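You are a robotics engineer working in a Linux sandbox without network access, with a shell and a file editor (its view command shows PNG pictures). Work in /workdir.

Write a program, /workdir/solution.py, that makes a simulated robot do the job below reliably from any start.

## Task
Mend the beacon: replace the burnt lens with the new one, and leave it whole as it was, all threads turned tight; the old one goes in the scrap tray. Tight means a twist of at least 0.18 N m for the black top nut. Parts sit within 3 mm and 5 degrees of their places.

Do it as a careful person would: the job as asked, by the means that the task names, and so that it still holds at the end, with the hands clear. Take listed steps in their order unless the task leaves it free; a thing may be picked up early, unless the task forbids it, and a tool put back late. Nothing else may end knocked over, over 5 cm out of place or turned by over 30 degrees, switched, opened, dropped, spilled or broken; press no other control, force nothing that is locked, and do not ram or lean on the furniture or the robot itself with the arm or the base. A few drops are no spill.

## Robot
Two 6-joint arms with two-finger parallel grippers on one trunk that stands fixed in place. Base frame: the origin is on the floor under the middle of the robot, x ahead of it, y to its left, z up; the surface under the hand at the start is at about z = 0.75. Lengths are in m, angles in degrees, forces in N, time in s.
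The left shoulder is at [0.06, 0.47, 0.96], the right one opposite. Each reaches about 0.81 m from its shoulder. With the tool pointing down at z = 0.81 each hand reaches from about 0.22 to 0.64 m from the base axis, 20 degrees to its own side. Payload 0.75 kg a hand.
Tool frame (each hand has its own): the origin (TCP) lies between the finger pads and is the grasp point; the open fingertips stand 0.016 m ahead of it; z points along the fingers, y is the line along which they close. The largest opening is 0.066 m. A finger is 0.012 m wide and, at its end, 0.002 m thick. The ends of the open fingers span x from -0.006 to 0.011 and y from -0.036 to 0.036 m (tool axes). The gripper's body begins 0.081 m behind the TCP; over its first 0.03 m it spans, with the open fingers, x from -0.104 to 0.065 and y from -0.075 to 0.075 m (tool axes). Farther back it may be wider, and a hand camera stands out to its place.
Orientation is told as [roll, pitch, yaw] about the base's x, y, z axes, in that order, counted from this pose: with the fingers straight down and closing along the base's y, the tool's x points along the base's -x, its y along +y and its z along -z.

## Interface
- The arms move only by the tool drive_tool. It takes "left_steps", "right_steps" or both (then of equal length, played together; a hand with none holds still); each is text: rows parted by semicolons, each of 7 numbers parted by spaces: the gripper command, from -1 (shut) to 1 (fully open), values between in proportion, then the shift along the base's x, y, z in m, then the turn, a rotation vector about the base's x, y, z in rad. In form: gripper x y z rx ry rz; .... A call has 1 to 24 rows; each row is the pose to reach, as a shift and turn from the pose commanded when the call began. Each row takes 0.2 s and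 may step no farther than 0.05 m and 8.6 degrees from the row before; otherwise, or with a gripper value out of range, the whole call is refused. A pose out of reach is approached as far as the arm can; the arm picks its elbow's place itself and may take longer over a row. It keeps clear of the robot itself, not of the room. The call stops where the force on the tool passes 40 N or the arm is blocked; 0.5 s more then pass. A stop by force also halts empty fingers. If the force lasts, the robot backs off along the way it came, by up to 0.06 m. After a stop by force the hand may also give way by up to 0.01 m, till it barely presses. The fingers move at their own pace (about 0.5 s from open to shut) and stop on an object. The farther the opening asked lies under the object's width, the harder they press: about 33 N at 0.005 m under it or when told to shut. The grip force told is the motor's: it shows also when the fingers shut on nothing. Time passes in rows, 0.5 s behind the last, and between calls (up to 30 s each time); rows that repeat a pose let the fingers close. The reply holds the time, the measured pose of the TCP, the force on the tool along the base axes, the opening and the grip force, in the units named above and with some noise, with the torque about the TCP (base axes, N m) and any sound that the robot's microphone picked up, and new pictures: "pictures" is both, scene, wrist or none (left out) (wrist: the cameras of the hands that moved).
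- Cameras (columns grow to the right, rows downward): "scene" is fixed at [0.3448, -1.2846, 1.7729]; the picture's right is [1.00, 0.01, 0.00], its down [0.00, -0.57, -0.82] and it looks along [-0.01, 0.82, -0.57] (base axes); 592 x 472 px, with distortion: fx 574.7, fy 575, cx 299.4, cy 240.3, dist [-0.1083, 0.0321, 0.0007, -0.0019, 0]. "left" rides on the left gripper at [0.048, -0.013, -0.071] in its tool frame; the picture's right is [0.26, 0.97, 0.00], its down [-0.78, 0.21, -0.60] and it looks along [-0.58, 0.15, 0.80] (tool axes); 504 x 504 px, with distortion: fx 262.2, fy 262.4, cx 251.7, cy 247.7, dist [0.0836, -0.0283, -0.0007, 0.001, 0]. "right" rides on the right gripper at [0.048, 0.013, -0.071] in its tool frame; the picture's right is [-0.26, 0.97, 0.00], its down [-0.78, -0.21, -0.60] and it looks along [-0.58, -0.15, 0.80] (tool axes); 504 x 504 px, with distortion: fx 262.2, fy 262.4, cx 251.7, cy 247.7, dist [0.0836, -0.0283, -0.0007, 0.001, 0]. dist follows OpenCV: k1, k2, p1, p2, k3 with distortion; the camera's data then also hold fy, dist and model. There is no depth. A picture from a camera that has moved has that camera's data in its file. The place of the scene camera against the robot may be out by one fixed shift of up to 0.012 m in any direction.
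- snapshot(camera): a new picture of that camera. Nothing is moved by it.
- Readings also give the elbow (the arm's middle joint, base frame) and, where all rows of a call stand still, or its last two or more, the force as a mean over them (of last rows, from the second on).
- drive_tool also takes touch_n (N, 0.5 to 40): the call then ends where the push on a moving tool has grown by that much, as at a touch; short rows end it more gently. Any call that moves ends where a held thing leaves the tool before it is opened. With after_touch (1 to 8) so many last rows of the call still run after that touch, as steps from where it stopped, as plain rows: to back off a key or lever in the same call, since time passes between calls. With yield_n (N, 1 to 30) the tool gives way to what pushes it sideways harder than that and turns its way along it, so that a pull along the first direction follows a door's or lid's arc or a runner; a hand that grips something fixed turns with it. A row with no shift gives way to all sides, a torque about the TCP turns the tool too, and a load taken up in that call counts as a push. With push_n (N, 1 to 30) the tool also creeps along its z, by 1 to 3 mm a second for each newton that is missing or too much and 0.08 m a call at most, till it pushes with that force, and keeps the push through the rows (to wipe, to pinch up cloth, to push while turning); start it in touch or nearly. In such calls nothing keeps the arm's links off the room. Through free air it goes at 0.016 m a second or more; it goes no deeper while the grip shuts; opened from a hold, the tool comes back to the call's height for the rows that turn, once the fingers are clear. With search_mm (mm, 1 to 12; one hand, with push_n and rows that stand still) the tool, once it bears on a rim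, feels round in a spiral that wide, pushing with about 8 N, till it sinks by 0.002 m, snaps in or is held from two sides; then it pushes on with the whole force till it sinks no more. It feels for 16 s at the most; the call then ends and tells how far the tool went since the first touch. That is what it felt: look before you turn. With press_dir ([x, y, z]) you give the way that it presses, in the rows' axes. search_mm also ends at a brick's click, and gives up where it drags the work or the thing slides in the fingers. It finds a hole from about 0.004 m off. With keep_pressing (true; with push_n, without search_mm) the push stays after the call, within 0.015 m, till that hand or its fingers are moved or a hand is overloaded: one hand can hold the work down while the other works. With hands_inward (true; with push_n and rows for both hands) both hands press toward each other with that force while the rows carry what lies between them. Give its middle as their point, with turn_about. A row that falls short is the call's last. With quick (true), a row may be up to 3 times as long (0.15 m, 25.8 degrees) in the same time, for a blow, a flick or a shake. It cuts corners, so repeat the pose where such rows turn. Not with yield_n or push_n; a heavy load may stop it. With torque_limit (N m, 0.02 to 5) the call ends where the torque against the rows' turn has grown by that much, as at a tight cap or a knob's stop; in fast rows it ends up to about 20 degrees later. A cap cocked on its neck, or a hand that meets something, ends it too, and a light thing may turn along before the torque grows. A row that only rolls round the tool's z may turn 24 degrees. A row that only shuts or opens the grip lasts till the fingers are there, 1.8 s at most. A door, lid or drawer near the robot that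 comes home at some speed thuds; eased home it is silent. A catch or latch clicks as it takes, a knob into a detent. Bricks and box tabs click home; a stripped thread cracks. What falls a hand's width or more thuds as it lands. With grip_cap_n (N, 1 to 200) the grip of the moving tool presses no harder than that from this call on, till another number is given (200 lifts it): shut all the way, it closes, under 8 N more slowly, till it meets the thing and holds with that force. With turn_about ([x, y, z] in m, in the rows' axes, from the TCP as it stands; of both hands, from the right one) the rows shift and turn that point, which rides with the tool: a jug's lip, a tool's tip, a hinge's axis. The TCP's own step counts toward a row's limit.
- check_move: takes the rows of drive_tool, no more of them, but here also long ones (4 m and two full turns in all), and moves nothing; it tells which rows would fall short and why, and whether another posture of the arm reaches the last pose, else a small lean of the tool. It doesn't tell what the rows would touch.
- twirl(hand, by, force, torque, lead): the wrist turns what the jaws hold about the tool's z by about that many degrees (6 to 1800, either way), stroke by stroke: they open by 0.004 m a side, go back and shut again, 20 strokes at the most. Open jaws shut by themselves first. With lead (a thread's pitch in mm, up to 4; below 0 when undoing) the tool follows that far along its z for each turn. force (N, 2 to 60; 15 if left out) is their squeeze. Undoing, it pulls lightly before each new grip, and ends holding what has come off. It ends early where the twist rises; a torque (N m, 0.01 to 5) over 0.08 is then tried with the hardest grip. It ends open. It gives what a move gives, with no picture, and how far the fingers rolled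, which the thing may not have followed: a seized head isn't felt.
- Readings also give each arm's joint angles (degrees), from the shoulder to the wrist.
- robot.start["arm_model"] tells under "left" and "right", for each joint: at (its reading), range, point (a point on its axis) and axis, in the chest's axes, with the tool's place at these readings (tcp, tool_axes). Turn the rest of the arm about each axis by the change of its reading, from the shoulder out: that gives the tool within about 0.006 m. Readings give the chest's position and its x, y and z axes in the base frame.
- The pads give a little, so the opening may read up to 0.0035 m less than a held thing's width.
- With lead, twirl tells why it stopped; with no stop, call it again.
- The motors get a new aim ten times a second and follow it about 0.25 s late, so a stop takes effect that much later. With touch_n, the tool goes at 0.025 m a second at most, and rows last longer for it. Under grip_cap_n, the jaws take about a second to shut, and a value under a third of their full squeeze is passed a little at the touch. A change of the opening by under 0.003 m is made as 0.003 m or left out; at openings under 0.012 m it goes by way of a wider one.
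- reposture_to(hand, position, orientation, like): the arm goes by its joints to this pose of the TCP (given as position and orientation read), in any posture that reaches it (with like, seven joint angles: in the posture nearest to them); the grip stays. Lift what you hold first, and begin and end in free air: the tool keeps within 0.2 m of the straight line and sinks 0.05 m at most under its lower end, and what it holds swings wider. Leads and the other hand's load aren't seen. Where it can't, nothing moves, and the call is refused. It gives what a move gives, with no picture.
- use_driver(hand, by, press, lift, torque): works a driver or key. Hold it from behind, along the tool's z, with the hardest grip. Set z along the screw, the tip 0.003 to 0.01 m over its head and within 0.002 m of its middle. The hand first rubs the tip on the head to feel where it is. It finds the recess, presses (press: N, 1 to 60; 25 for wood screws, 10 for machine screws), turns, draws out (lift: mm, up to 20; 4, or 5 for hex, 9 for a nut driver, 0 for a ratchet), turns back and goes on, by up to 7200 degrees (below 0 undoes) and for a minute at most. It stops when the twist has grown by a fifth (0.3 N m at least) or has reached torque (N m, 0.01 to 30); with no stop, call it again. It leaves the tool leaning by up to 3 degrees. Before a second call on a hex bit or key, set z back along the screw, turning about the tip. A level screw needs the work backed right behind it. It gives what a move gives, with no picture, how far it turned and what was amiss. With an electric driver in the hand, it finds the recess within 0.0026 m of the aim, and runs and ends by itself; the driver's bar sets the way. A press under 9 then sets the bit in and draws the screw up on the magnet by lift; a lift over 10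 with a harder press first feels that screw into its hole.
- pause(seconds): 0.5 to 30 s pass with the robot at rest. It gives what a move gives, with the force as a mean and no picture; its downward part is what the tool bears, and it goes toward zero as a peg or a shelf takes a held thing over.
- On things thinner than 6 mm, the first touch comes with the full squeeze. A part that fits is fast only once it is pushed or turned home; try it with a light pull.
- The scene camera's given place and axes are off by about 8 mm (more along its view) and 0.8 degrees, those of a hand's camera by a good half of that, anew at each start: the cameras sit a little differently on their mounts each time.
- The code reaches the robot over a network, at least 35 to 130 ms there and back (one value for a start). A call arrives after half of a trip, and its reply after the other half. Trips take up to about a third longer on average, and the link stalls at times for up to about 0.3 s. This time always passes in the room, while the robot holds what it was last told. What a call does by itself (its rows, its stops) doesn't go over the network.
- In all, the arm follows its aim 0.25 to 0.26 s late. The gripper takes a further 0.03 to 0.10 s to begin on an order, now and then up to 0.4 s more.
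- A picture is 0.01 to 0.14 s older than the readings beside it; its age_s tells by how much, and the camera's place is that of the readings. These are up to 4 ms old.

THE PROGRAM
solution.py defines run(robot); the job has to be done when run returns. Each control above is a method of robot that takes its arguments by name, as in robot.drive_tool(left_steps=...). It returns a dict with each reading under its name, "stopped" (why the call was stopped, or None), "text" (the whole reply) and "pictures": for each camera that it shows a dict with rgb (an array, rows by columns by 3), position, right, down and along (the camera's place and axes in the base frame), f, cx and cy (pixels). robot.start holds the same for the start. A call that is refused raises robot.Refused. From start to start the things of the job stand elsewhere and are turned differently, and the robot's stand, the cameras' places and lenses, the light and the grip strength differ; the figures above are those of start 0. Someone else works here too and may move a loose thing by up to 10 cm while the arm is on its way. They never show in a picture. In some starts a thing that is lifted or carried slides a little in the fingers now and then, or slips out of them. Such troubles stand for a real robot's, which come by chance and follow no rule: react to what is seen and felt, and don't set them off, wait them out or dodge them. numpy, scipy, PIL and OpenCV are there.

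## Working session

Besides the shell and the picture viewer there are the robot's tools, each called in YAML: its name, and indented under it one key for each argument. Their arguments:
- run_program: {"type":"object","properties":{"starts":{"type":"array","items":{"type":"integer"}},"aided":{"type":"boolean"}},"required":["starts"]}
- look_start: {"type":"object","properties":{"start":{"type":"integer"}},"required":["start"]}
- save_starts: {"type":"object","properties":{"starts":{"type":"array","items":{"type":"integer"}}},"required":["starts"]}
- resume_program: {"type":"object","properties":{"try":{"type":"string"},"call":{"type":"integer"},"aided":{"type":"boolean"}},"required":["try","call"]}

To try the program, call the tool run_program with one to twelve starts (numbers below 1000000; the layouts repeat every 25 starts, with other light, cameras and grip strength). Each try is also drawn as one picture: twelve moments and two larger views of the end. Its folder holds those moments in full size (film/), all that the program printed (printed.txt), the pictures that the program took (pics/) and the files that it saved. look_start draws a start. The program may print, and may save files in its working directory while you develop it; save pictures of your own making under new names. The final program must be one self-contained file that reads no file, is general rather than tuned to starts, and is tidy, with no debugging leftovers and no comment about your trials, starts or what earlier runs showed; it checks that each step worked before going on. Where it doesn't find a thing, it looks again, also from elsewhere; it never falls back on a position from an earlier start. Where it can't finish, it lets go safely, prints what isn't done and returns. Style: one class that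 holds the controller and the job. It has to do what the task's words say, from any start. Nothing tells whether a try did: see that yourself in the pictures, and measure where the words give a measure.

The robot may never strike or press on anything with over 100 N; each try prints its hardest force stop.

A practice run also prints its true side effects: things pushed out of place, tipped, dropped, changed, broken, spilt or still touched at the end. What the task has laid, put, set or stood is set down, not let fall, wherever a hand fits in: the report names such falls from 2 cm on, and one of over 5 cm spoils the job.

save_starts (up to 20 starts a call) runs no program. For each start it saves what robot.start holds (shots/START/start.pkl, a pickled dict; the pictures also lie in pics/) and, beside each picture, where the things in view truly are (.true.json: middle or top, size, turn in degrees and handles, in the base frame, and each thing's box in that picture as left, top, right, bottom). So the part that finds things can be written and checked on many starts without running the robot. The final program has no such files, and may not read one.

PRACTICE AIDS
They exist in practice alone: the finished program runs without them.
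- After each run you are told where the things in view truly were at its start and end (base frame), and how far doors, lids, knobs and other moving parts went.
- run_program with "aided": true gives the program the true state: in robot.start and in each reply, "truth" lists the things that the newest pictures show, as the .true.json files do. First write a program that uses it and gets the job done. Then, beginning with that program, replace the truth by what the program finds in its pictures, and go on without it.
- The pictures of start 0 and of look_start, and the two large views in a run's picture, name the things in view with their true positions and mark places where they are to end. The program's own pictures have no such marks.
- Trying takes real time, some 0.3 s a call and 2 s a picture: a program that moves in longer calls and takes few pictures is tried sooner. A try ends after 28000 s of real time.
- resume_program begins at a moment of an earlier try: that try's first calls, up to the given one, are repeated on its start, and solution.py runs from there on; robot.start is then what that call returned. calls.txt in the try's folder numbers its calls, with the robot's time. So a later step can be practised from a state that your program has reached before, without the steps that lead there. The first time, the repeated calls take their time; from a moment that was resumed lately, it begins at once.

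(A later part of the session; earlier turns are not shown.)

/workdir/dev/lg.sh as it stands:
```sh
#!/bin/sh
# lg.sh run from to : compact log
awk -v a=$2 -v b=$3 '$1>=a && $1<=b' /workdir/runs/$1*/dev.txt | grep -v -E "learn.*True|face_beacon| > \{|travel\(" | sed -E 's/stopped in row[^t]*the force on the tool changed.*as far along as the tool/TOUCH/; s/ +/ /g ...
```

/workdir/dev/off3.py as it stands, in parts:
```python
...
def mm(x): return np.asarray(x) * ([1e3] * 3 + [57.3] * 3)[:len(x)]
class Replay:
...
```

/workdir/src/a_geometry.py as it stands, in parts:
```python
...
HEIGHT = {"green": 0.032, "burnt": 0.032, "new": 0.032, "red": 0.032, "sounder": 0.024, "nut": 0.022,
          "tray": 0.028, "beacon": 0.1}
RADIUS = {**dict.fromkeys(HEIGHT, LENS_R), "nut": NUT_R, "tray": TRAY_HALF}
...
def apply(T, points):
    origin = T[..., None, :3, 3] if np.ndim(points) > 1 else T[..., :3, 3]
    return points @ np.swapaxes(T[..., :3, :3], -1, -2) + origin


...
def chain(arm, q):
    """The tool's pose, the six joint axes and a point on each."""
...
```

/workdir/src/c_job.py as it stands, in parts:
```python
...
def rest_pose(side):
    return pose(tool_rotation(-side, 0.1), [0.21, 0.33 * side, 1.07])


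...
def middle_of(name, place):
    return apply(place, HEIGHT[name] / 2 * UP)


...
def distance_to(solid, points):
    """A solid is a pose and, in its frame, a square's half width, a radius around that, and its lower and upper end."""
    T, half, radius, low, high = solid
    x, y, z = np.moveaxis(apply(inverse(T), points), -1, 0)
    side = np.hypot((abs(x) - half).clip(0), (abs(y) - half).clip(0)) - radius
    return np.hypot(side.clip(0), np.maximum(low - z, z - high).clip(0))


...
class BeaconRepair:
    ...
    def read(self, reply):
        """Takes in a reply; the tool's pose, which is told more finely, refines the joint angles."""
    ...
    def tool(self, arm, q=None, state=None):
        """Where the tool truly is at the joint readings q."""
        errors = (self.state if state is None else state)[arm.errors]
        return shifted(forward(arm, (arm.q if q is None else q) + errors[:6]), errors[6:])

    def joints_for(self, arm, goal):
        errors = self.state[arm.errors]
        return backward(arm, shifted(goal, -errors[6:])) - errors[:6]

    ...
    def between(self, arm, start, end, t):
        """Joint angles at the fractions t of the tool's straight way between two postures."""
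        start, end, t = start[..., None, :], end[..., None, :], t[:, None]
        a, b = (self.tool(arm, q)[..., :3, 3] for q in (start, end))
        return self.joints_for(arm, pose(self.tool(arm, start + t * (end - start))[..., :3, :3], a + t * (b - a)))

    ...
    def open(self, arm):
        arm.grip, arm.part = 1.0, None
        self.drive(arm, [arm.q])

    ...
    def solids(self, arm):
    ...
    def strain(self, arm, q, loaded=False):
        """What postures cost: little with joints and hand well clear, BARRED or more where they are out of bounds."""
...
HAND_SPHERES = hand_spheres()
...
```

run_program:
  starts: [0,1,3,8,9,14,15,18]
  aided: true

```text
start 0: the program ran to its end; ended at 110 s after 72 calls; force stops 0; side effects: none; picture: runs/023_start0/film.png
truly, at the start (base frame, m): beacon base middle [0.427, -0.008, 0.833], turned -82.0 degrees; green lens middle [0.427, -0.008, 0.802], turned -82.0 degrees; new lens middle [0.496, 0.155, 0.766], turned -100.0 degrees; red lens middle [0.427, -0.008, 0.866], turned -82.0 degrees; white sounder middle [0.427, -0.008, 0.894], turned -82.0 degrees; black top nut middle [0.427, -0.008, 0.917], turned -82.0 degrees; burnt lens middle [0.427, -0.008, 0.834], turned -82.0 degrees; col scrap top [0.437, -0.159, 0.754], turned -86.0 degrees; scrap tray middle [0.437, -0.159, 0.764], turned -86.0 degrees; case screw middle [0.622, 0.223, 0.768], turned 10.0 degrees; hard drive middle [0.642, -0.135, 0.76], turned -88.0 degrees; steel parts dish middle [0.64, 0.235, 0.771], turned -90.0 degrees; hard drive middle [0.643, -0.266, 0.76], turned -91.0 degrees; patch lead middle [0.652, 0.059, 0.753]
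truly, at the end (base frame, m): beacon base middle [0.427, -0.008, 0.833], turned -82.0 degrees; green lens middle [0.427, -0.008, 0.802], turned -82.0 degrees; new lens middle [0.496, 0.155, 0.766], turned -100.0 degrees; red lens middle [0.427, -0.008, 0.866], turned -82.0 degrees; white sounder middle [0.427, -0.008, 0.894], turned -82.0 degrees; black top nut middle [0.427, -0.008, 0.917], turned -82.0 degrees; burnt lens middle [0.427, -0.008, 0.834], turned -82.0 degrees; col scrap top [0.437, -0.159, 0.754], turned -86.0 degrees; patch lead middle [0.652, 0.059, 0.753]; scrap tray middle [0.437, -0.159, 0.764], turned -86.0 degrees; steel parts dish middle [0.64, 0.235, 0.771], turned -90.0 degrees; hard drive middle [0.642, -0.135, 0.76], turned -88.0 degrees; left patch plug middle [0.718, 0.06, 0.757], turned -90.0 degrees; right patch plug middle [0.718, -0.04, 0.757], turned -90.0 degrees; hard drive middle [0.643, -0.266, 0.76], turned -91.0 degrees; paper ball middle [0.738, 0.312, 0.768]
Trouble: there is no clear way for the hand.
Trouble: there is no clear way for the hand.
Trouble: there is no clear way for the hand.
Trouble: there is no clear way for the hand.
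Trouble: there is no clear way for the hand.
Trouble: there is no clear way for the hand.
Trouble: there is no clear way for the hand.
Trouble: there is no clear way for the hand.
Trouble: there is no clear way for the hand.
Trouble: there is no clear way for the hand.
Trouble: there is no clear way for the hand.
Trouble: there is no clear way for the hand.
Trouble: there is no clear way for the hand.
Trouble: there is no clear way for the hand.
Trouble: there is no clear way for the hand.
Trouble: there is no clear way for the hand.
Trouble: there is no clear way for the hand.
Trouble: there is no clear way for the hand.
Trouble: there is no clear way for the hand.
Trouble: there is no clear way for the hand.
Trouble: there is no clear way for the hand.
Trouble: there is no clear way for the hand.
Not done: the burnt lens isn't in the scrap tray; the new lens isn't in; the nut isn't drawn tight; the work isn't checked.

start 1: the program ran to its end; ended at 108 s after 72 calls; force stops 0; side effects: none; picture: runs/023_start1/film.png
truly, at the start (base frame, m): beacon base middle [0.357, 0.035, 0.863], turned -69.0 degrees; green lens middle [0.357, 0.035, 0.832], turned -69.0 degrees; new lens middle [0.357, 0.044, 0.766], turned -68.0 degrees; red lens middle [0.357, 0.035, 0.896], turned -69.0 degrees; white sounder middle [0.357, 0.035, 0.924], turned -69.0 degrees; black top nut middle [0.357, 0.035, 0.947], turned -69.0 degrees; burnt lens middle [0.357, 0.035, 0.864], turned -69.0 degrees; col scrap top [0.354, -0.247, 0.754], turned -80.0 degrees; scrap tray middle [0.354, -0.247, 0.764], turned -80.0 degrees; case screw middle [0.572, 0.123, 0.768], turned 10.0 degrees; steel parts dish middle [0.59, 0.135, 0.771], turned -90.0 degrees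; case screw middle [0.6, 0.155, 0.768], turned -70.0 degrees; case screw middle [0.61, 0.117, 0.768], turned 125.0 degrees; hard drive middle [0.592, -0.235, 0.76], turned -89.0 degrees; patch lead middle [0.602, -0.041, 0.753]; hard drive middle [0.593, -0.366, 0.76], turned -91.0 degrees
truly, at the end (base frame, m): beacon base middle [0.357, 0.035, 0.863], turned -69.0 degrees; green lens middle [0.357, 0.035, 0.832], turned -69.0 degrees; new lens middle [0.357, 0.044, 0.766], turned -68.0 degrees; red lens middle [0.357, 0.035, 0.896], turned -69.0 degrees; white sounder middle [0.357, 0.035, 0.924], turned -69.0 degrees; black top nut middle [0.357, 0.035, 0.947], turned -69.0 degrees; burnt lens middle [0.357, 0.035, 0.864], turned -69.0 degrees; col scrap top [0.354, -0.247, 0.754], turned -80.0 degrees; case screw middle [0.572, 0.123, 0.768], turned 10.0 degrees; steel parts dish middle [0.59, 0.135, 0.771], turned -90.0 degrees; case screw middle [0.6, 0.155, 0.768], turned -70.0 degrees; case screw middle [0.61, 0.117, 0.768], turned 125.0 degrees; scrap tray middle [0.354, -0.247, 0.764], turned -80.0 degrees; patch lead middle [0.602, -0.041, 0.753]; paper ball middle [0.688, 0.212, 0.768]; left patch plug middle [0.668, -0.04, 0.757], turned -90.0 degrees
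Trouble: there is no clear way for the hand.
Trouble: there is no clear way for the hand.
Trouble: there is no clear way for the hand.
Trouble: there is no clear way for the hand.
Trouble: there is no clear way for the hand.
Trouble: there is no clear way for the hand.
Trouble: there is no clear way for the hand.
Trouble: there is no clear way for the hand.
Trouble: there is no clear way for the hand.
Trouble: there is no clear way for the hand.
Trouble: there is no clear way for the hand.
Trouble: there is no clear way for the hand.
Trouble: there is no clear way for the hand.
Trouble: there is no clear way for the hand.
Trouble: there is no clear way for the hand.
Trouble: there is no clear way for the hand.
Trouble: there is no clear way for the hand.
Trouble: there is no clear way for the hand.
Trouble: there is no clear way for the hand.
Trouble: there is no clear way for the hand.
Trouble: there is no clear way for the hand.
Trouble: there is no clear way for the hand.
Not done: the burnt lens isn't in the scrap tray; the new lens isn't in; the nut isn't drawn tight; the work isn't checked.

start 3: the program ran to its end; ended at 492 s after 306 calls; force stops 0; side effects: none; picture: runs/023_start3/film.png
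truly, at the start (base frame, m): beacon base middle [0.36, 0.066, 0.833], turned -85.0 degrees; green lens middle [0.36, 0.066, 0.802], turned -85.0 degrees; new lens middle [0.343, 0.194, 0.766], turned -68.0 degrees; red lens middle [0.36, 0.066, 0.866], turned -85.0 degrees; white sounder middle [0.36, 0.066, 0.894], turned -85.0 degrees; black top nut middle [0.36, 0.066, 0.917], turned -85.0 degrees; burnt lens middle [0.36, 0.066, 0.834], turned -85.0 degrees; col scrap top [0.405, -0.218, 0.754], turned -129.0 degrees; scrap tray middle [0.405, -0.218, 0.764], turned -129.0 degrees; case screw middle [0.572, 0.223, 0.768], turned 10.0 degrees; steel parts dish middle [0.59, 0.235, 0.771], turned -90.0 degrees; case screw middle [0.6, 0.255, 0.768], turned -70.0 degrees; case screw middle [0.61, 0.217, 0.768], turned 125.0 degrees; hard drive middle [0.592, -0.135, 0.76], turned -88.0 degrees; patch lead middle [0.602, 0.059, 0.753]; hard drive middle [0.593, -0.266, 0.76], turned -91.0 degrees
truly, at the end (base frame, m): beacon base middle [0.36, 0.066, 0.833], turned -85.0 degrees; green lens middle [0.36, 0.066, 0.802], turned -85.0 degrees; new lens middle [0.36, 0.066, 0.834], turned -114.0 degrees; red lens middle [0.361, 0.066, 0.866], turned -84.0 degrees; white sounder middle [0.361, 0.065, 0.894], turned -110.0 degrees; black top nut middle [0.337, 0.291, 0.761], turned 159.0 degrees; burnt lens middle [0.409, -0.222, 0.77], turned -66.0 degrees; col scrap top [0.405, -0.218, 0.754], turned -129.0 degrees; scrap tray middle [0.405, -0.218, 0.764], turned -129.0 degrees
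truly, parts that move: label print button slides from 0 (shut) to 2 (open) mm: -0 at the start, -0 to -0 on the way, -0 at the end; dock clone button slides from 0 (shut) to 2 (open) mm: -0 at the start, -0 to -0 on the way, -0 at the end
Trouble: the nut slipped out of the fingers.
Trouble: no grip serves to move the nut.
Trouble: no grip serves to move the nut.
Trouble: no grip serves to move the nut.
Trouble: no grip serves to move the nut.
Trouble: no grip serves to move the nut.
Trouble: no grip serves to move the nut.
Trouble: no grip serves to move the nut.
Trouble: no grip serves to move the nut.
Trouble: no grip serves to move the nut.
Trouble: no grip serves to move the nut.
Trouble: no grip serves to move the nut.
Trouble: no grip serves to move the nut.
Trouble: no grip serves to move the nut.
Trouble: no grip serves to move the nut.
Trouble: no grip serves to move the nut.
Trouble: no grip serves to move the nut.
Trouble: no grip serves to move the nut.
Trouble: no grip serves to move the nut.
Trouble: no grip serves to move the nut.
Trouble: no grip serves to move the nut.
Not done: the beacon isn't whole; the nut isn't drawn tight; the work isn't checked.

start 8: the program ran to its end; ended at 465 s after 302 calls; force stops 0; side effects: none; picture: runs/023_start8/film.png
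truly, at the start (base frame, m): beacon base middle [0.319, -0.093, 0.833], turned -107.0 degrees; green lens middle [0.319, -0.093, 0.802], turned -107.0 degrees; new lens middle [0.401, -0.003, 0.766], turned -123.0 degrees; red lens middle [0.319, -0.093, 0.866], turned -107.0 degrees; white sounder middle [0.319, -0.093, 0.894], turned -107.0 degrees; black top nut middle [0.319, -0.093, 0.917], turned -107.0 degrees; burnt lens middle [0.319, -0.093, 0.834], turned -107.0 degrees; col scrap top [0.353, -0.313, 0.754], turned -125.0 degrees; scrap tray middle [0.353, -0.313, 0.764], turned -125.0 degrees; case screw middle [0.522, 0.123, 0.768], turned 10.0 degrees; patch lead middle [0.552, -0.041, 0.753]; steel parts dish middle [0.54, 0.135, 0.771], turned -90.0 degrees; case screw middle [0.56, 0.117, 0.768], turned 125.0 degrees; case screw middle [0.55, 0.155, 0.768], turned -70.0 degrees; hard drive middle [0.542, -0.235, 0.76], turned -89.0 degrees; hard drive middle [0.543, -0.366, 0.76], turned -91.0 degrees
truly, at the end (base frame, m): beacon base middle [0.316, -0.095, 0.833], turned -103.0 degrees; green lens middle [0.316, -0.095, 0.802], turned -103.0 degrees; new lens middle [0.316, -0.094, 0.834], turned -75.0 degrees; red lens middle [0.317, -0.095, 0.866], turned -102.0 degrees; white sounder middle [0.315, -0.095, 0.894], turned -104.0 degrees; black top nut middle [0.285, 0.03, 0.761], turned -177.0 degrees; burnt lens middle [0.354, -0.315, 0.77], turned -149.0 degrees; col scrap top [0.353, -0.313, 0.754], turned -125.0 degrees; scrap tray middle [0.353, -0.313, 0.764], turned -125.0 degrees
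truly, parts that move: cable tester power switch slides from 0 (shut) to 12 (open) mm: 0 at the start, 0 to 0 on the way, 0 at the end; cable test button slides from 0 (shut) to 2 (open) mm: -0 at the start, -0 to -0 on the way, -0 at the end; label print button slides from 0 (shut) to 2 (open) mm: -0 at the start, -0 to -0 on the way, -0 at the end
Trouble: no grip serves to move the nut.
Trouble: no grip serves to move the nut.
Trouble: no grip serves to move the nut.
Trouble: no grip serves to move the nut.
Trouble: no grip serves to move the nut.
Trouble: no grip serves to move the nut.
Trouble: no grip serves to move the nut.
Trouble: no grip serves to move the nut.
Trouble: no grip serves to move the nut.
Trouble: no grip serves to move the nut.
Trouble: no grip serves to move the nut.
Trouble: no grip serves to move the nut.
Trouble: no grip serves to move the nut.
Trouble: no grip serves to move the nut.
Trouble: no grip serves to move the nut.
Trouble: no grip serves to move the nut.
Trouble: no grip serves to move the nut.
Trouble: no grip serves to move the nut.
Trouble: no grip serves to move the nut.
Trouble: no grip serves to move the nut.
Trouble: no grip serves to move the nut.
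Not done: the beacon isn't whole; the nut isn't drawn tight; the work isn't checked.

start 9: the program ran to its end; ended at 674 s after 432 calls; force stops 0; side effects: none; picture: runs/023_start9/film.png
truly, at the start (base frame, m): beacon base middle [0.289, 0.106, 0.833], turned -80.0 degrees; green lens middle [0.289, 0.106, 0.802], turned -80.0 degrees; new lens middle [0.33, 0.205, 0.766], turned -85.0 degrees; red lens middle [0.289, 0.106, 0.866], turned -80.0 degrees; white sounder middle [0.289, 0.106, 0.894], turned -80.0 degrees; black top nut middle [0.289, 0.106, 0.917], turned -80.0 degrees; burnt lens middle [0.289, 0.106, 0.834], turned -80.0 degrees; col scrap top [0.355, -0.117, 0.754], turned -83.0 degrees; scrap tray middle [0.355, -0.117, 0.764], turned -83.0 degrees; hard drive middle [0.542, -0.035, 0.76], turned -89.0 degrees; hard drive middle [0.543, -0.166, 0.76], turned -91.0 degrees; case screw middle [0.522, 0.323, 0.768], turned 10.0 degrees; steel parts dish middle [0.54, 0.335, 0.771], turned -90.0 degrees
truly, at the end (base frame, m): beacon base middle [0.291, 0.113, 0.833], turned -79.0 degrees; green lens middle [0.292, 0.113, 0.802], turned -79.0 degrees; new lens middle [0.292, 0.114, 0.834], turned 162.0 degrees; red lens middle [0.291, 0.114, 0.866], turned -61.0 degrees; white sounder middle [0.292, 0.114, 0.894], turned -59.0 degrees; black top nut middle [0.291, 0.113, 0.917], turned 127.0 degrees; burnt lens middle [0.355, -0.116, 0.77], turned -57.0 degrees; col scrap top [0.355, -0.117, 0.754], turned -83.0 degrees; scrap tray middle [0.355, -0.117, 0.764], turned -83.0 degrees; cross screwdriver middle [0.485, -0.455, 0.765], turned -86.0 degrees; case screw middle [0.522, 0.323, 0.768], turned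 10.0 degrees
truly, parts that move: cable tester power switch slides from 0 (shut) to 12 (open) mm: 0 at the start, 0 to 0 on the way, 0 at the end; cable test button slides from 0 (shut) to 2 (open) mm: -0 at the start, -0 to -0 on the way, -0 at the end; label print button slides from 0 (shut) to 2 (open) mm: -0 at the start, -0 to -0 on the way, -0 at the end; dock clone button slides from 0 (shut) to 2 (open) mm: -0 at the start, -0 to -0 on the way, -0 at the end
The beacon is mended.

start 14: the program ran to its end; ended at 754 s after 382 calls; force stops 0; side effects: none; picture: runs/023_start14/film.png
truly, at the start (base frame, m): beacon base middle [0.287, 0.132, 0.833], turned -88.0 degrees; green lens middle [0.287, 0.132, 0.802], turned -88.0 degrees; new lens middle [0.632, 0.113, 0.768], turned 117.0 degrees; red lens middle [0.287, 0.132, 0.866], turned -88.0 degrees; white sounder middle [0.287, 0.132, 0.894], turned -88.0 degrees; black top nut middle [0.287, 0.132, 0.917], turned -88.0 degrees; burnt lens middle [0.287, 0.132, 0.834], turned -88.0 degrees; col scrap top [0.286, -0.061, 0.754], turned -102.0 degrees; scrap tray middle [0.286, -0.061, 0.764], turned -102.0 degrees; patch lead middle [0.502, 0.009, 0.753]; steel parts dish middle [0.49, 0.185, 0.771], turned -90.0 degrees; hard drive middle [0.492, -0.185, 0.76], turned -89.0 degrees; left patch plug middle [0.568, 0.01, 0.757], turned -90.0 degrees; right patch plug middle [0.568, -0.09, 0.757], turned -90.0 degrees; torch middle [0.63, 0.53, 1.302], turned -78.0 degrees
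truly, at the end (base frame, m): beacon base middle [0.287, 0.133, 0.833], turned -87.0 degrees; green lens middle [0.288, 0.133, 0.802], turned -87.0 degrees; new lens middle [0.632, 0.113, 0.768], turned 117.0 degrees; red lens middle [0.423, -0.015, 0.766], turned -88.0 degrees; white sounder middle [0.347, 0.245, 0.762], turned -88.0 degrees; black top nut middle [0.402, 0.063, 0.761], turned -176.0 degrees; burnt lens middle [0.285, -0.063, 0.77], turned -111.0 degrees; col scrap top [0.286, -0.061, 0.754], turned -102.0 degrees; scrap tray middle [0.286, -0.061, 0.764], turned -102.0 degrees; hard drive middle [0.493, -0.316, 0.76], turned -91.0 degrees; steel parts dish middle [0.49, 0.185, 0.771], turned -90.0 degrees; hard drive middle [0.492, -0.445, 0.76], turned -89.0 degrees
truly, parts that move: label print button slides from 0 (shut) to 2 (open) mm: -0 at the start, -0 to -0 on the way, -0 at the end; cable test button slides from 0 (shut) to 2 (open) mm: -0 at the start, -0 to -0 on the way, -0 at the end; cable tester power switch slides from 0 (shut) to 12 (open) mm: 0 at the start, 0 to 0 on the way, 0 at the end; dock clone button slides from 0 (shut) to 2 (open) mm: -0 at the start, -0 to -0 on the way, -0 at the end; dock test button slides from 0 (shut) to 2 (open) mm: -0 at the start, -0 to -0 on the way, -0 at the end; desk lamp switch slides from 0 (shut) to 2 (open) mm: -0 at the start, -0 to -0 on the way, -0 at the end; label printer lid turns from 0 (shut) to 100 (open) degrees: -0 at the start, -0 to -0 on the way, -0 at the end
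Trouble: the new lens isn't where it was.
Trouble: there is no clear way for the hand.
Trouble: there is no clear way for the hand.
Trouble: the new lens isn't to be seen.
Trouble: the new lens isn't where it was.
Trouble: there is no clear way for the hand.
Trouble: there is no clear way for the hand.
Trouble: the new lens isn't to be seen.
Trouble: the new lens isn't where it was.
Not done: the new lens isn't in; the beacon isn't whole; the nut isn't drawn tight; the work isn't checked.

start 15: the program ran to its end; ended at 284 s after 211 calls; force stops 0; side effects: none; picture: runs/023_start15/film.png
truly, at the start (base frame, m): beacon base middle [0.395, 0.24, 0.833], turned -117.0 degrees; green lens middle [0.395, 0.239, 0.802], turned -116.0 degrees; new lens middle [0.608, 0.184, 0.77], turned 158.0 degrees; red lens middle [0.395, 0.239, 0.866], turned -116.0 degrees; white sounder middle [0.395, 0.239, 0.894], turned -116.0 degrees; black top nut middle [0.395, 0.24, 0.917], turned -114.0 degrees; burnt lens middle [0.395, 0.239, 0.834], turned -116.0 degrees; col scrap top [0.397, 0.038, 0.754], turned -164.0 degrees; cross screwdriver middle [0.585, -0.505, 0.765], turned -86.0 degrees; usb stick middle [0.65, -0.52, 0.754], turned -80.0 degrees; hard drive middle [0.642, -0.345, 0.76], turned -89.0 degrees; dock test button middle [0.709, -0.48, 0.777], slid to -0.0 (shut 0.0, open 0.002); dock clone button middle [0.709, -0.435, 0.777], slid to -0.0 (shut 0.0, open 0.002); dock erase button middle [0.709, -0.525, 0.777], slid to -0.0 (shut 0.0, open 0.002); memory module middle [0.59, -0.719, 0.752], turned 2.0 degrees; flat screwdriver middle [0.67, 0.63, 1.295], turned -90.0 degrees
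truly, at the end (base frame, m): beacon base middle [0.393, 0.246, 0.833], turned -112.0 degrees; green lens middle [0.393, 0.245, 0.802], turned -111.0 degrees; new lens middle [0.608, 0.184, 0.77], turned 158.0 degrees; red lens middle [0.393, 0.245, 0.866], turned -111.0 degrees; white sounder middle [0.635, 0.007, 0.765], turned -80.0 degrees; black top nut middle [0.488, 0.329, 0.761], turned 144.0 degrees; burnt lens middle [0.393, 0.245, 0.834], turned -111.0 degrees; col scrap top [0.397, 0.038, 0.754], turned -164.0 degrees
truly, parts that move: dock test button slides from 0 (shut) to 2 (open) mm: -0 at the start, -0 to -0 on the way, -0 at the end; dock clone button slides from 0 (shut) to 2 (open) mm: -0 at the start, -0 to -0 on the way, -0 at the end; dock erase button slides from 0 (shut) to 2 (open) mm: -0 at the start, -0 to -0 on the way, -0 at the end
Trouble: there is no clear way for the hand.
Trouble: there is no clear way for the hand.
Trouble: there is no clear way for the hand.
Trouble: there is no clear way for the hand.
Trouble: there is no clear way for the hand.
Trouble: there is no clear way for the hand.
Trouble: there is no clear way for the hand.
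Trouble: there is no clear way for the hand.
Trouble: there is no clear way for the hand.
Trouble: there is no clear way for the hand.
Trouble: there is no clear way for the hand.
Trouble: there is no clear way for the hand.
Trouble: there is no clear way for the hand.
Trouble: there is no clear way for the hand.
Trouble: there is no clear way for the hand.
Trouble: there is no clear way for the hand.
Trouble: there is no clear way for the hand.
Trouble: there is no clear way for the hand.
Trouble: there is no clear way for the hand.
Trouble: there is no clear way for the hand.
Trouble: there is no clear way for the hand.
Not done: the burnt lens isn't in the scrap tray; the new lens isn't in; the beacon isn't whole; the nut isn't drawn tight; the work isn't checked.

start 18: the program ran to its end; ended at 367 s after 233 calls; force stops 0; side effects: none; picture: runs/023_start18/film.png
truly, at the start (base frame, m): beacon base middle [0.382, 0.096, 0.833], turned -92.0 degrees; green lens middle [0.382, 0.096, 0.802], turned -92.0 degrees; new lens middle [0.508, 0.253, 0.789], turned 43.0 degrees; red lens middle [0.382, 0.096, 0.866], turned -92.0 degrees; white sounder middle [0.382, 0.096, 0.894], turned -92.0 degrees; black top nut middle [0.382, 0.096, 0.917], turned -92.0 degrees; burnt lens middle [0.382, 0.096, 0.834], turned -92.0 degrees; col scrap top [0.323, -0.173, 0.754], turned -75.0 degrees; case screw middle [0.472, 0.273, 0.768], turned 10.0 degrees; scrap tray middle [0.323, -0.173, 0.764], turned -75.0 degrees; steel parts dish middle [0.49, 0.285, 0.771], turned -90.0 degrees; case screw middle [0.5, 0.305, 0.768], turned -70.0 degrees; patch lead middle [0.503, 0.109, 0.753]; hard drive middle [0.492, -0.085, 0.76], turned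 -89.0 degrees; left patch plug middle [0.568, 0.11, 0.757], turned -90.0 degrees; paper ball middle [0.588, 0.362, 0.768]
truly, at the end (base frame, m): beacon base middle [0.382, 0.096, 0.833], turned -92.0 degrees; green lens middle [0.382, 0.096, 0.802], turned -92.0 degrees; new lens middle [0.508, 0.253, 0.789], turned 43.0 degrees; red lens middle [0.352, -0.035, 0.766], turned -92.0 degrees; white sounder middle [0.292, 0.327, 0.762], turned -64.0 degrees; black top nut middle [0.271, 0.005, 0.761], turned 155.0 degrees; burnt lens middle [0.325, -0.174, 0.77], turned 155.0 degrees; col scrap top [0.323, -0.173, 0.754], turned -75.0 degrees; scrap tray middle [0.323, -0.173, 0.764], turned -75.0 degrees; cross screwdriver middle [0.435, -0.505, 0.765], turned -86.0 degrees; steel parts dish middle [0.49, 0.285, 0.771], turned -90.0 degrees; hard drive middle [0.492, -0.345, 0.76], turned -89.0 degrees; hard drive middle [0.493, -0.216, 0.76], turned -91.0 degrees
truly, parts that move: cable tester power switch slides from 0 (shut) to 12 (open) mm: 0 at the start, 0 to 0 on the way, 0 at the end; cable test button slides from 0 (shut) to 2 (open) mm: -0 at the start, -0 to -0 on the way, -0 at the end; label print button slides from 0 (shut) to 2 (open) mm: -0 at the start, -0 to -0 on the way, -0 at the end; dock clone button slides from 0 (shut) to 2 (open) mm: -0 at the start, -0 to -0 on the way, -0 at the end; dock test button slides from 0 (shut) to 2 (open) mm: -0 at the start, -0 to -0 on the way, -0 at the end
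Trouble: the place for the sounder isn't as it was.
Trouble: no grip serves to move the new lens.
Trouble: no grip serves to move the new lens.
Trouble: no grip serves to move the new lens.
Trouble: no grip serves to move the new lens.
Trouble: no grip serves to move the new lens.
Trouble: no grip serves to move the new lens.
Trouble: no grip serves to move the new lens.
Trouble: no grip serves to move the new lens.
Trouble: no grip serves to move the new lens.
Trouble: no grip serves to move the new lens.
Trouble: no grip serves to move the new lens.
Trouble: no grip serves to move the new lens.
Trouble: no grip serves to move the new lens.
Trouble: no grip serves to move the new lens.
Trouble: no grip serves to move the new lens.
Trouble: no grip serves to move the new lens.
Trouble: no grip serves to move the new lens.
Trouble: no grip serves to move the new lens.
Trouble: no grip serves to move the new lens.
Trouble: no grip serves to move the new lens.
Not done: the new lens isn't in; the beacon isn't whole; the nut isn't drawn tight; the work isn't checked.
```

```bash
cd /workdir; for s in 0 1; do echo == $s; tail -n 400 runs/023_start$s/dev.txt | awk '$1>=20 && $1<=33' | cut -c1-200 | grep -v learn | head -14; done; echo == 15; grep -n -B8 -m1 '!!!' runs/023_start15/dev.txt | cut -c1-220; echo == 3; grep -n -B12 -A12 -m1 '!!!' runs/023_start3/dev.txt | cut -c1-220
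```

```text
== 0
  20    46    travel(right, [446 -79 983] h92 l14) -> None miss [ 0.6 -0.5  0.4  0.0  0.1 -0.2]
  21    46    . pic 21 beacon score 0.81 share 1.00 like 0.97 moved [ 0.0  1.4  1.9  0.6 -0.1 -0.2]
  21    46    . pic 21 detect beacon merit 0.80 score 0.82 [427.9  -4.2 797.1] tilt 1
  22    52    travel(right, [ 210 -330 1070] h57 l6) -> None miss [-0.0  0.5 -2.0 -0.4  0.3 -0.2]
  23    56    travel(left, [380  72 965] h-52 l23) -> None miss [-1.5  0.0  0.2 -0.0 -0.0  0.0]
  24    56    . pic 24 beacon score 0.91 share 1.00 like 0.89 moved [ 5.7  0.4  0.8  1.6 -1.6  0.4]
  24    56    . pic 24 detect beacon merit 0.82 score 0.92 [432.2  -5.4 794.7] tilt 2
  25    60    travel(left, [358  16 974] h-12 l17) -> None miss [-1.0  0.3 -0.4  0.3 -0.1 -0.1]
  26    60    . pic 26 beacon score 0.95 share 1.00 like 0.97 moved [ 0.4 -0.1  0.2 -0.1 -0.3 -0.1]
  26    60    . pic 26 detect beacon merit 0.93 score 0.96 [429.0  -9.1 795.4] tilt 0
  27    66    travel(left, [441  57 978] h-93 l14) -> None miss [ 1.0  0.9  0.3 -0.1  0.0 -0.0]
  28    66    . pic 28 beacon score 0.93 share 1.00 like 0.97 moved [-1.0 -1.3  0.4 -0.1  0.2  0.6]
  28    66    . pic 28 detect beacon merit 0.90 score 0.93 [428.0  -9.8 796.1] tilt 0
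  28    66   . pic 4 detect tray merit 0.87 score 1.00 [ 441.3 -161.9  757.4] tilt 2
== 1
  20    46    travel(right, [ 369  -22 1006] h101 l14) -> None miss [-0.1 -1.6 -0.2 -0.1  0.2 -0.2]
  21    46    . pic 21 beacon score 0.96 share 1.00 like 0.97 moved [-0.6 -0.4 -0.7  0.2  0.1 -0.3]
  21    46    . pic 21 detect beacon merit 0.93 score 0.96 [342.8  44.7 821.8] tilt 0
  22    52    travel(right, [ 210 -330 1070] h57 l6) -> None miss [-0.5  0.3 -2.4 -0.2  0.7  0.2]
  23    55    travel(left, [293 131 992] h-56 l23) -> None miss [-0.8  0.1 -1.8  0.0 -0.1 -0.2]
  24    55    . pic 24 beacon score 0.38 share 1.00 like 0.04 moved [  5.0 -25.3 -24.6  -0.5   2.5   1.1]
  24    55    . pic 24 detect beacon merit 0.74 score 0.92 [358.0  29.6 832.8] tilt 2
  25    60    travel(left, [ 306   57 1016] h-16 l6) -> None miss [ 1.0  0.6 -0.3 -0.1  0.0  0.0]
  26    60    . pic 26 beacon score 0.90 share 1.00 like 0.78 moved [ 1.4  1.5 -0.2  0.4 -0.0  0.1]
  26    60    . pic 26 detect beacon merit 0.70 score 0.90 [354.5  38.3 824.1] tilt 0
  27    66    travel(left, [ 370  111 1006] h-96 l14) -> None miss [ 0.4 -0.9 -1.8  0.2 -0.0  0.0]
  28    66    . pic 28 beacon score 0.94 share 1.00 like 0.89 moved [-0.3 -0.4  0.2 -0.3 -0.0  0.2]
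  28    66    . pic 28 detect beacon merit 0.83 score 0.93 [355.2  35.7 824.1] tilt 0
  28    66   . pic 4 detect tray merit 0.87 score 1.00 [ 351.3 -249.0  760.0] tilt 0
== 15
116- 114   192    travel(left, [382 249 991] h-23 l10) -> None miss [-0.6 -0.3 -1.5  0.2  0.3  0.4]
117- 116   196    reach(left, [391 245 937] h-23 l10, 0.0080, touch_n=15) -> None miss [-0.3  0.0  0.6  0.1 -0.1 -0.6]
118- 116   196    aim(left, [-0.0 -0.0  9.0], [392.6 244.4 928.2]) -> None tcp-B [ -1.2   0.6 186.5] w 65.5 Fz -1.8 M 0.00
119- 117   199    shut(left, nut, 25) -> True tcp-B [ -0.5   0.7 188.3] w 25.8 Fz -0.3 M 0.03
120- 118   200    rise(left, 0.0150, 0.0060) -> None tcp-B [  0.3   0.7 203.0] w 25.8 Fz -2.5 M 0.00 foot-B [  0.7   0.2 177.0] tilt [ 0.1 -0.2]
121- 119   201    rise(left, 0.0110, 0.0100) -> None tcp-B [ -0.1  -0.4 214.5] w 25.8 Fz -1.4 M 0.02 foot-B [  0.3  -1.2 188.5] tilt [0.1 0.1]
122- 120   201    . pic 120 nut score 0.97 share 0.74 like 0.87 moved [ 1.5  0.0 -1.1 -0.3  1.2  0.0]
123- 120   201   set_down(left, [], [], 0)
124: 120   201    !!! travel RuntimeError('there is no clear way for the hand') 
== 3
117- 100   184    travel(left, [355  67 992] h-45 l0) -> None miss [ 0.1 -0.9  1.9 -0.2  0.1 -0.0]
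118- 101   188    reach(left, [355  67 937] h-45 l0, 0.0080, touch_n=15) -> None miss [-0.2 -0.3  0.8 -0.1 -0.2  0.0]
119- 101   188    aim(left, [0.0 0.0 9.0], [355.3  67.3 928.1]) -> None tcp-B [  0.2   0.3 186.5] w 65.5 Fz 1.0 M -0.02
120- 102   191    shut(left, nut, 25) -> True tcp-B [ -0.4   0.5 183.0] w 25.7 Fz 1.1 M 0.03
121- 103   192    rise(left, 0.0150, 0.0060) -> None tcp-B [ -1.1   0.7 195.8] w 25.7 Fz -2.4 M 0.04 foot-B [ -0.8   0.3 175.1] tilt [ 0.3 -0.1]
122- 104   193    rise(left, 0.0129, 0.0100) -> None tcp-B [ -0.5   0.4 208.7] w 25.7 Fz -2.0 M 0.03 foot-B [ -0.2   0.0 188.0] tilt [ 0.3 -0.1]
123- 105   193    . pic 105 nut score 1.00 share 0.65 like 0.91 moved [ 0.7 -0.3 -1.7 -0.6 -0.1  0.0]
124- 105   193   set_down(left, [], [], 0)
125- 106   198    travel(left, [329 291 827] h-68 l1) -> None miss [ 0.1 -1.0  1.0  0.1  0.1 -0.1]
126- 107   198    . pic 107 nut score 1.00 share 0.62 like 0.45 moved [-0.4  0.0  0.2 -0.2  1.1  0.3]
127- 107   198    shows(pic107, [330 290 750] h-0 l0, 0.0340, 0) -> True 
128- 108   200       > {} stopped in row 2 (left hand): the held thing left the tool; the commanded pose is now the measured one
129: 109   201    !!! set_down RuntimeError('the nut slipped out of the fingers') 
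130- 109   201  recover()
131- 112   203  find(nut)
132- 113   208   travel(left, [233 334 967] h-16 l14) -> None miss [-1.0  0.8 -2.9  0.5  0.5 -0.2]
133- 114   208   . pic 114 detect nut merit 0.81 score 1.00 [334.9 291.7 756.8] tilt 109
134- 114   208  find ends -> None new [339.7 198.9 761.0] true [343.0 194.0 766.0] tray [ 403.9 -221.7  759.3] true [ 405.0 -218.0  764.0] nut [334.9 291.7 756.8] true [337.0 291.0 761.0]
135- 114   208  shift(sounder, to_tray=False, park=True)
136- 114   208   pick(left, sounder, [355  67 882] h-0 l0, [356  67 906] h-45 l10)
137- 114   208    face_beacon(left, [356  67 906] h-45 l10)
138- 115   213     travel(left, [328  95 971] h-45 l10) -> None miss [-1.5 -0.4 -0.5  0.0 -0.1  0.0]
139- 116   213     . pic 116 beacon score 0.96 share 1.00 like 0.96 moved [ 0.5 -0.5  0.3 -0.1 -0.1  0.2]
140- 116   213     learn(pic116, ) -> True B [355.3  67.3 749.8] yaw 5.5 true [360.0  66.0 750.0] -85.0 tilt 0
141- 117   214    travel(left, [349  74 960] h-45 l10) -> None miss [-0.0  1.0  0.4 -0.1  0.1  0.0]
```

```bash
cd /workdir && for s in 0 1; do echo == $s; grep -B3 -m1 '!!!' runs/023_start$s/dev.txt | cut -c1-250; done; ls runs/021*/ -d; ls runs/021_start1*/ | head -30; ls shots | head -80 | tr '\n' ' '
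```

```text
== 0
  28    66   . pic 26 detect new merit 0.96 score 0.98 [503.4 159.1 758.5] tilt 1
  28    66  survey ends -> None new [500.2 156.6 762.9] true [496.0 155.0 766.0] tray [ 442.3 -164.8  757.6] true [ 437.0 -159.0  764.0]
  28    66  unscrew()
  28    66   !!! travel RuntimeError('there is no clear way for the hand') 
== 1
  28    66  survey ends -> None new? [400.0   0.0 766.0] true [357.0  44.0 766.0] tray [ 351.3 -249.0  760.0] true [ 354.0 -247.0  764.0]
  28    66  carry_beacon([])
  28    66   face_beacon(right, [353  35 930] h45 l20)
  28    66    !!! travel RuntimeError('there is no clear way for the hand') 
runs/021_start100/
runs/021_start102/
runs/021_start105/
runs/021_start108/
runs/021_start110/
runs/021_start112/
runs/021_start114/
runs/021_start115/
runs/021_start118/
runs/021_start119/
runs/021_start122/
runs/021_start123/
runs/021_start100/:
calls.txt
dev.txt
film
film.png
job.pkl
log.pkl
pics
printed.txt
solution.py

runs/021_start102/:
calls.txt
dev.txt
film
film.png
job.pkl
log.pkl
pics
printed.txt
solution.py

runs/021_start105/:
calls.txt
dev.txt
film
film.png
job.pkl
log.pkl
pics
0 1 10 11 12 13 14 15 16 17 18 19 2 20 21 22 23 24 3 4 5 6 7 8 9 
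```

```bash
cd /workdir && cat > /tmp/d1.py <<'E'
exec(open('/workdir/dev/off3.py').read())
def why(j,arm,q,loaded=False):
    spare = np.minimum(q - arm.limits[0], arm.limits[1] - q)
    errors=j.state[arm.errors]; spheres=HAND_SPHERES
    if loaded: spheres = np.vstack([spheres, np.r_[middle_of(arm.part, arm.held), np.hypot(RADIUS[arm.part], HEIGHT[arm.part] / 2)]])
    T, _, joints = chain(arm, q[None] + errors[:6])
    forearm = joints[:, 4:5] + np.array([[0], [0.3], [0.6]]) * (joints[:, 2:3] - joints[:, 4:5])
    points = np.concatenate([apply(T, spheres[:, :3]), forearm], 1) + errors[6:]
    radii = np.r_[spheres[:, 3], 0.05, 0.045, 0.045]
    print('q',np.degrees(q).round(),'cost %.1f'%j.strain(arm,q[None],loaded)[0],'clear',[int(1e3*(distance_to(s, points) - radii).min()) for s in j.solids(arm)])
if __name__=='__main__':
  r=Replay('023_start0'); j=r.j
  print([(a.hand,a.resting,mm(j.tool(a)[:3,3])) for a in j.arms])
  for a in j.arms:
    print(np.degrees(a.limits))
    why(j,a,a.q); why(j,a,j.joints_for(a,rest_pose(a.side)))
E
python /tmp/d1.py
```

```text
[('left', False, array([441.12,  57.25, 988.03])), ('right', True, array([ 208.75, -334.14, 1078.56]))]
[[-173.    -90.77   -7.23 -172.97 -103.03 -173.05]
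 [ 173.     79.23  164.77  173.03  123.97  172.95]]
q [-45.  49.  38.  -8.  84.  48.] cost 0.2 clear [220, 238, 39, 29, 239, 208, 78, 64, 205]
q [-43. -21. 107.   1.  89.  13.] cost 0.1 clear [303, 133, 244, 25, 440, 439, 390, 381, 404]
[[-173.    -90.78   -7.21 -173.03 -103.04 -172.95]
 [ 173.     79.22  164.79  172.97  123.96  173.05]]
q [ 41. -23. 107.   2.  90. -17.] cost 0.1 clear [311, 141, 246, 542, 447, 433, 390, 380, 608]
q [ 42. -22. 107.   2.  89. -16.] cost 0.1 clear [303, 133, 244, 536, 440, 424, 379, 369, 597]
```

```bash
cd /workdir && cat > /tmp/d2.py <<'E'
exec(open('/tmp/d1.py').read().split("if __name__")[0])
r=Replay('023_start0'); j=r.j; a=j.arms[0]
for q in j.between(a,a.q,j.joints_for(a,rest_pose(a.side)),np.linspace(0,1,9)): why(j,a,q)
print()
r=Replay('023_start15'); j=r.j; a=j.arms[0]; print(a.part, mm(j.tool(a)[:3,3]),mm(j.state[18:21]))
j.read(r.calls[118][2]); print(mm(j.tool(a)[:3,3])); why(j,a,a.q)
E
python /tmp/d2.py; sh dev/lg.sh 023_start15 120 215 200 | grep -v "recover\|!!! travel" | head -50
```

```text
q [-45.  49.  38.  -8.  84.  48.] cost 0.2 clear [220, 238, 39, 29, 239, 208, 78, 64, 205]
q [-45.  38.  55.  -7.  79.  44.] cost 0.0 clear [230, 216, 69, 25, 255, 223, 105, 97, 209]
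q [-44.  28.  67.  -6.  77.  40.] cost 0.0 clear [240, 194, 93, 30, 274, 243, 139, 133, 220]
q [-44.  20.  77.  -4.  76.  36.] cost 0.0 clear [250, 174, 117, 23, 297, 268, 178, 175, 238]
q [-44.  11.  86.  -3.  76.  31.] cost 0.4 clear [261, 155, 141, 12, 321, 297, 221, 219, 264]
q [-44.   3.  93.  -2.  77.  27.] cost 206.4 clear [271, 140, 166, -12, 348, 329, 265, 265, 293]
q [-44.  -5.  99.  -1.  80.  22.] cost 1.3 clear [282, 131, 192, 5, 377, 364, 311, 303, 327]
q [-43. -13. 104.   0.  84.  18.] cost 0.1 clear [292, 129, 217, 18, 408, 401, 353, 342, 364]
q [-43. -21. 107.   1.  89.  13.] cost 0.1 clear [303, 133, 244, 25, 440, 439, 390, 381, 404]

None [ 210.28  331.59 1073.  ] [392.32 244.89 749.86]
[392.5  244.2  963.88]
q [-34.  15.  93.   0.  61. -13.] cost 0.2 clear [196, 184, 29, 101, 405, 184, 65, 36, 259, 198]
 120 201 . pic 120 nut score 0.97 share 0.74 like 0.87 moved [1.5 0.0 -1.1 -0.3 1.2 0.0]
 120 201 set_down(left, [], [], 0)
 123 203 . pic 123 nut score 0.97 share 0.74 like 0.87 moved [-0.2 0.0 0.2 -0.0 0.0 -0.3]
 123 203 set_down(left, [], [], 0)
 126 204 . pic 126 nut score 0.95 share 0.74 like 0.87 moved [0.1 -0.0 -0.2 -0.1 -0.2 0.3]
 126 204 set_down(left, [], [], 0)
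 128 210 . pic 128 nut score 0.95 share 0.74 like 0.64 moved [-0.2 0.1 0.2 0.1 -0.1 -0.3]
 128 210 shows(pic128, [490 330 750] h-0 l0, 0.0340, 0) -> True 
 132 216 rise(left, -0.0127, 0.0030, touch_n=4) -> stopped in row 7 (left hand): the force on the tool changed by as much as was asked; the commanded pose now lies on the row's line, as far along as t
 132 216 lower(left, 0.7500) -> -0.0030 tcp-B [94.0 84.2 24.0] w 25.8 Fz 1.3 M -0.01 foot-B [96.4 83.7 -2.8] tilt [-0.3 0.3]
 136 220 . pic 136 nut score 0.97 share 1.00 like 0.51 moved [-0.3 0.1 -0.8 0.4 1.4 0.0]
 136 220 set_down ends -> None new [612.5 184.5 764.3] true [608.0 184.0 770.0] tray [400.6 25.8 754.2] true [397.0 38.0 764.0] nut [488.9 328.1 757.2] true [488.0 329.0 761.0]
 136 220 shift(sounder, to_tray=False, park=True)
 136 220 pick(left, sounder, [393 244 882] h-0 l0, [393 244 906] h-90 l10)
 138 225 . pic 138 beacon score 0.96 share 1.00 like 0.86 moved [-0.5 -0.0 1.1 -0.2 0.1 -0.1]
 140 230 reach(left, [392 244 906] h-90 l10, 0.0080, touch_n=15) -> None miss [-0.9 -0.5 0.1 0.4 0.2 0.1]
 141 230 aim(left, [2.0 0.0 9.0], [392.3 244.9 896.4]) -> None tcp-B [0.2 -0.6 155.3] w 65.8 Fz 1.5 M -0.04
 142 232 shut(left, sounder, 25) -> True tcp-B [-0.4 -1.1 154.2] w 48.3 Fz 3.0 M 0.00
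 143 233 rise(left, 0.0150, 0.0060) -> None tcp-B [-0.5 -0.6 168.9] w 48.3 Fz -2.6 M -0.05 foot-B [-0.2 0.5 146.6] tilt [0.2 -0.2]
 144 235 rise(left, 0.0414, 0.0100) -> None tcp-B [0.3 -0.4 209.8] w 48.3 Fz -1.9 M -0.02 foot-B [0.6 0.7 187.5] tilt [0.0 -0.1]
 145 235 . pic 145 sounder score 0.94 share 0.77 like 0.97 moved [-0.4 -0.5 -0.8 -1.4 0.2 -0.3]
 145 235 set_down(left, [], [], 0)
 148 238 rise(left, 0.0009, 0.0100) -> None tcp-B [0.2 -0.3 210.6] w 48.3 Fz -1.9 M -0.04 foot-B [0.2 0.3 187.5] tilt [0.3 1.3]
 149 238 . pic 149 sounder score 0.94 share 0.77 like 0.97 moved [0.0 -0.1 -0.1 -0.3 -0.0 0.0]
 149 238 set_down(left, [], [], 0)
 152 240 rise(left, 0.0004, 0.0100) -> None tcp-B [0.4 -0.2 211.3] w 48.3 Fz -1.6 M -0.02 foot-B [0.4 0.3 188.1] tilt [0.2 1.5]
 153 240 . pic 153 sounder score 0.94 share 0.78 like 0.97 moved [0.1 0.1 0.1 0.3 -0.6 -0.0]
 153 240 set_down(left, [], [], 0)
 156 242 . pic 156 sounder score 0.89 share 0.80 like 0.97 moved [-0.0 0.3 0.3 0.8 0.6 0.0]
 156 242 set_down(left, [], [], 0)
 159 243 . pic 159 sounder score 0.94 share 0.80 like 0.97 moved [-0.1 -0.3 -0.3 -0.8 0.1 -0.0]
 159 243 set_down(left, [], [], 0)
 162 245 . pic 162 sounder score 0.89 share 0.80 like 0.97 moved [0.0 0.1 0.2 0.3 -0.0 0.0]
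 162 245 set_down(left, [], [], 0)
 165 247 . pic 165 sounder score 0.91 share 0.80 like 0.97 moved [-0.0 0.1 0.1 0.2 0.2 -0.0]
 165 247 set_down(left, [], [], 0)
 168 248 . pic 168 sounder score 0.94 share 0.80 like 0.80 moved [-0.1 -0.2 -0.1 -0.7 0.1 -0.0]
 168 248 set_down(left, [], [], 0)
 171 250 . pic 171 sounder score 0.97 share 0.80 like 0.97 moved [0.1 0.0 -0.1 0.2 0.0 -0.0]
 171 250 set_down(left, [], [], 0)
 174 252 . pic 174 sounder score 0.94 share 0.80 like 0.97 moved [-0.0 0.1 0.1 0.4 -0.3 -0.0]
 174 252 set_down(left, [], [], 0)
 177 253 . pic 177 sounder score 0.97 share 0.80 like 0.97 moved [-0.0 -0.1 -0.1 -0.4 0.1 -0.0]
 177 253 set_down(left, [], [], 0)
 180 255 . pic 180 sounder score 0.91 share 0.80 like 0.97 moved [0.1 0.0 0.0 -0.0 0.0 -0.0]
 180 255 set_down(left, [], [], 0)
 183 256 . pic 183 sounder score 0.94 share 0.80 like 0.97 moved [-0.1 -0.1 -0.1 -0.2 0.2 0.0]
 183 256 set_down(left, [], [], 0)
 186 258 . pic 186 sounder score 0.94 share 0.80 like 0.97 moved [0.0 0.2 0.2 0.5 -0.0 -0.0]
 186 258 set_down(left, [], [], 0)
```

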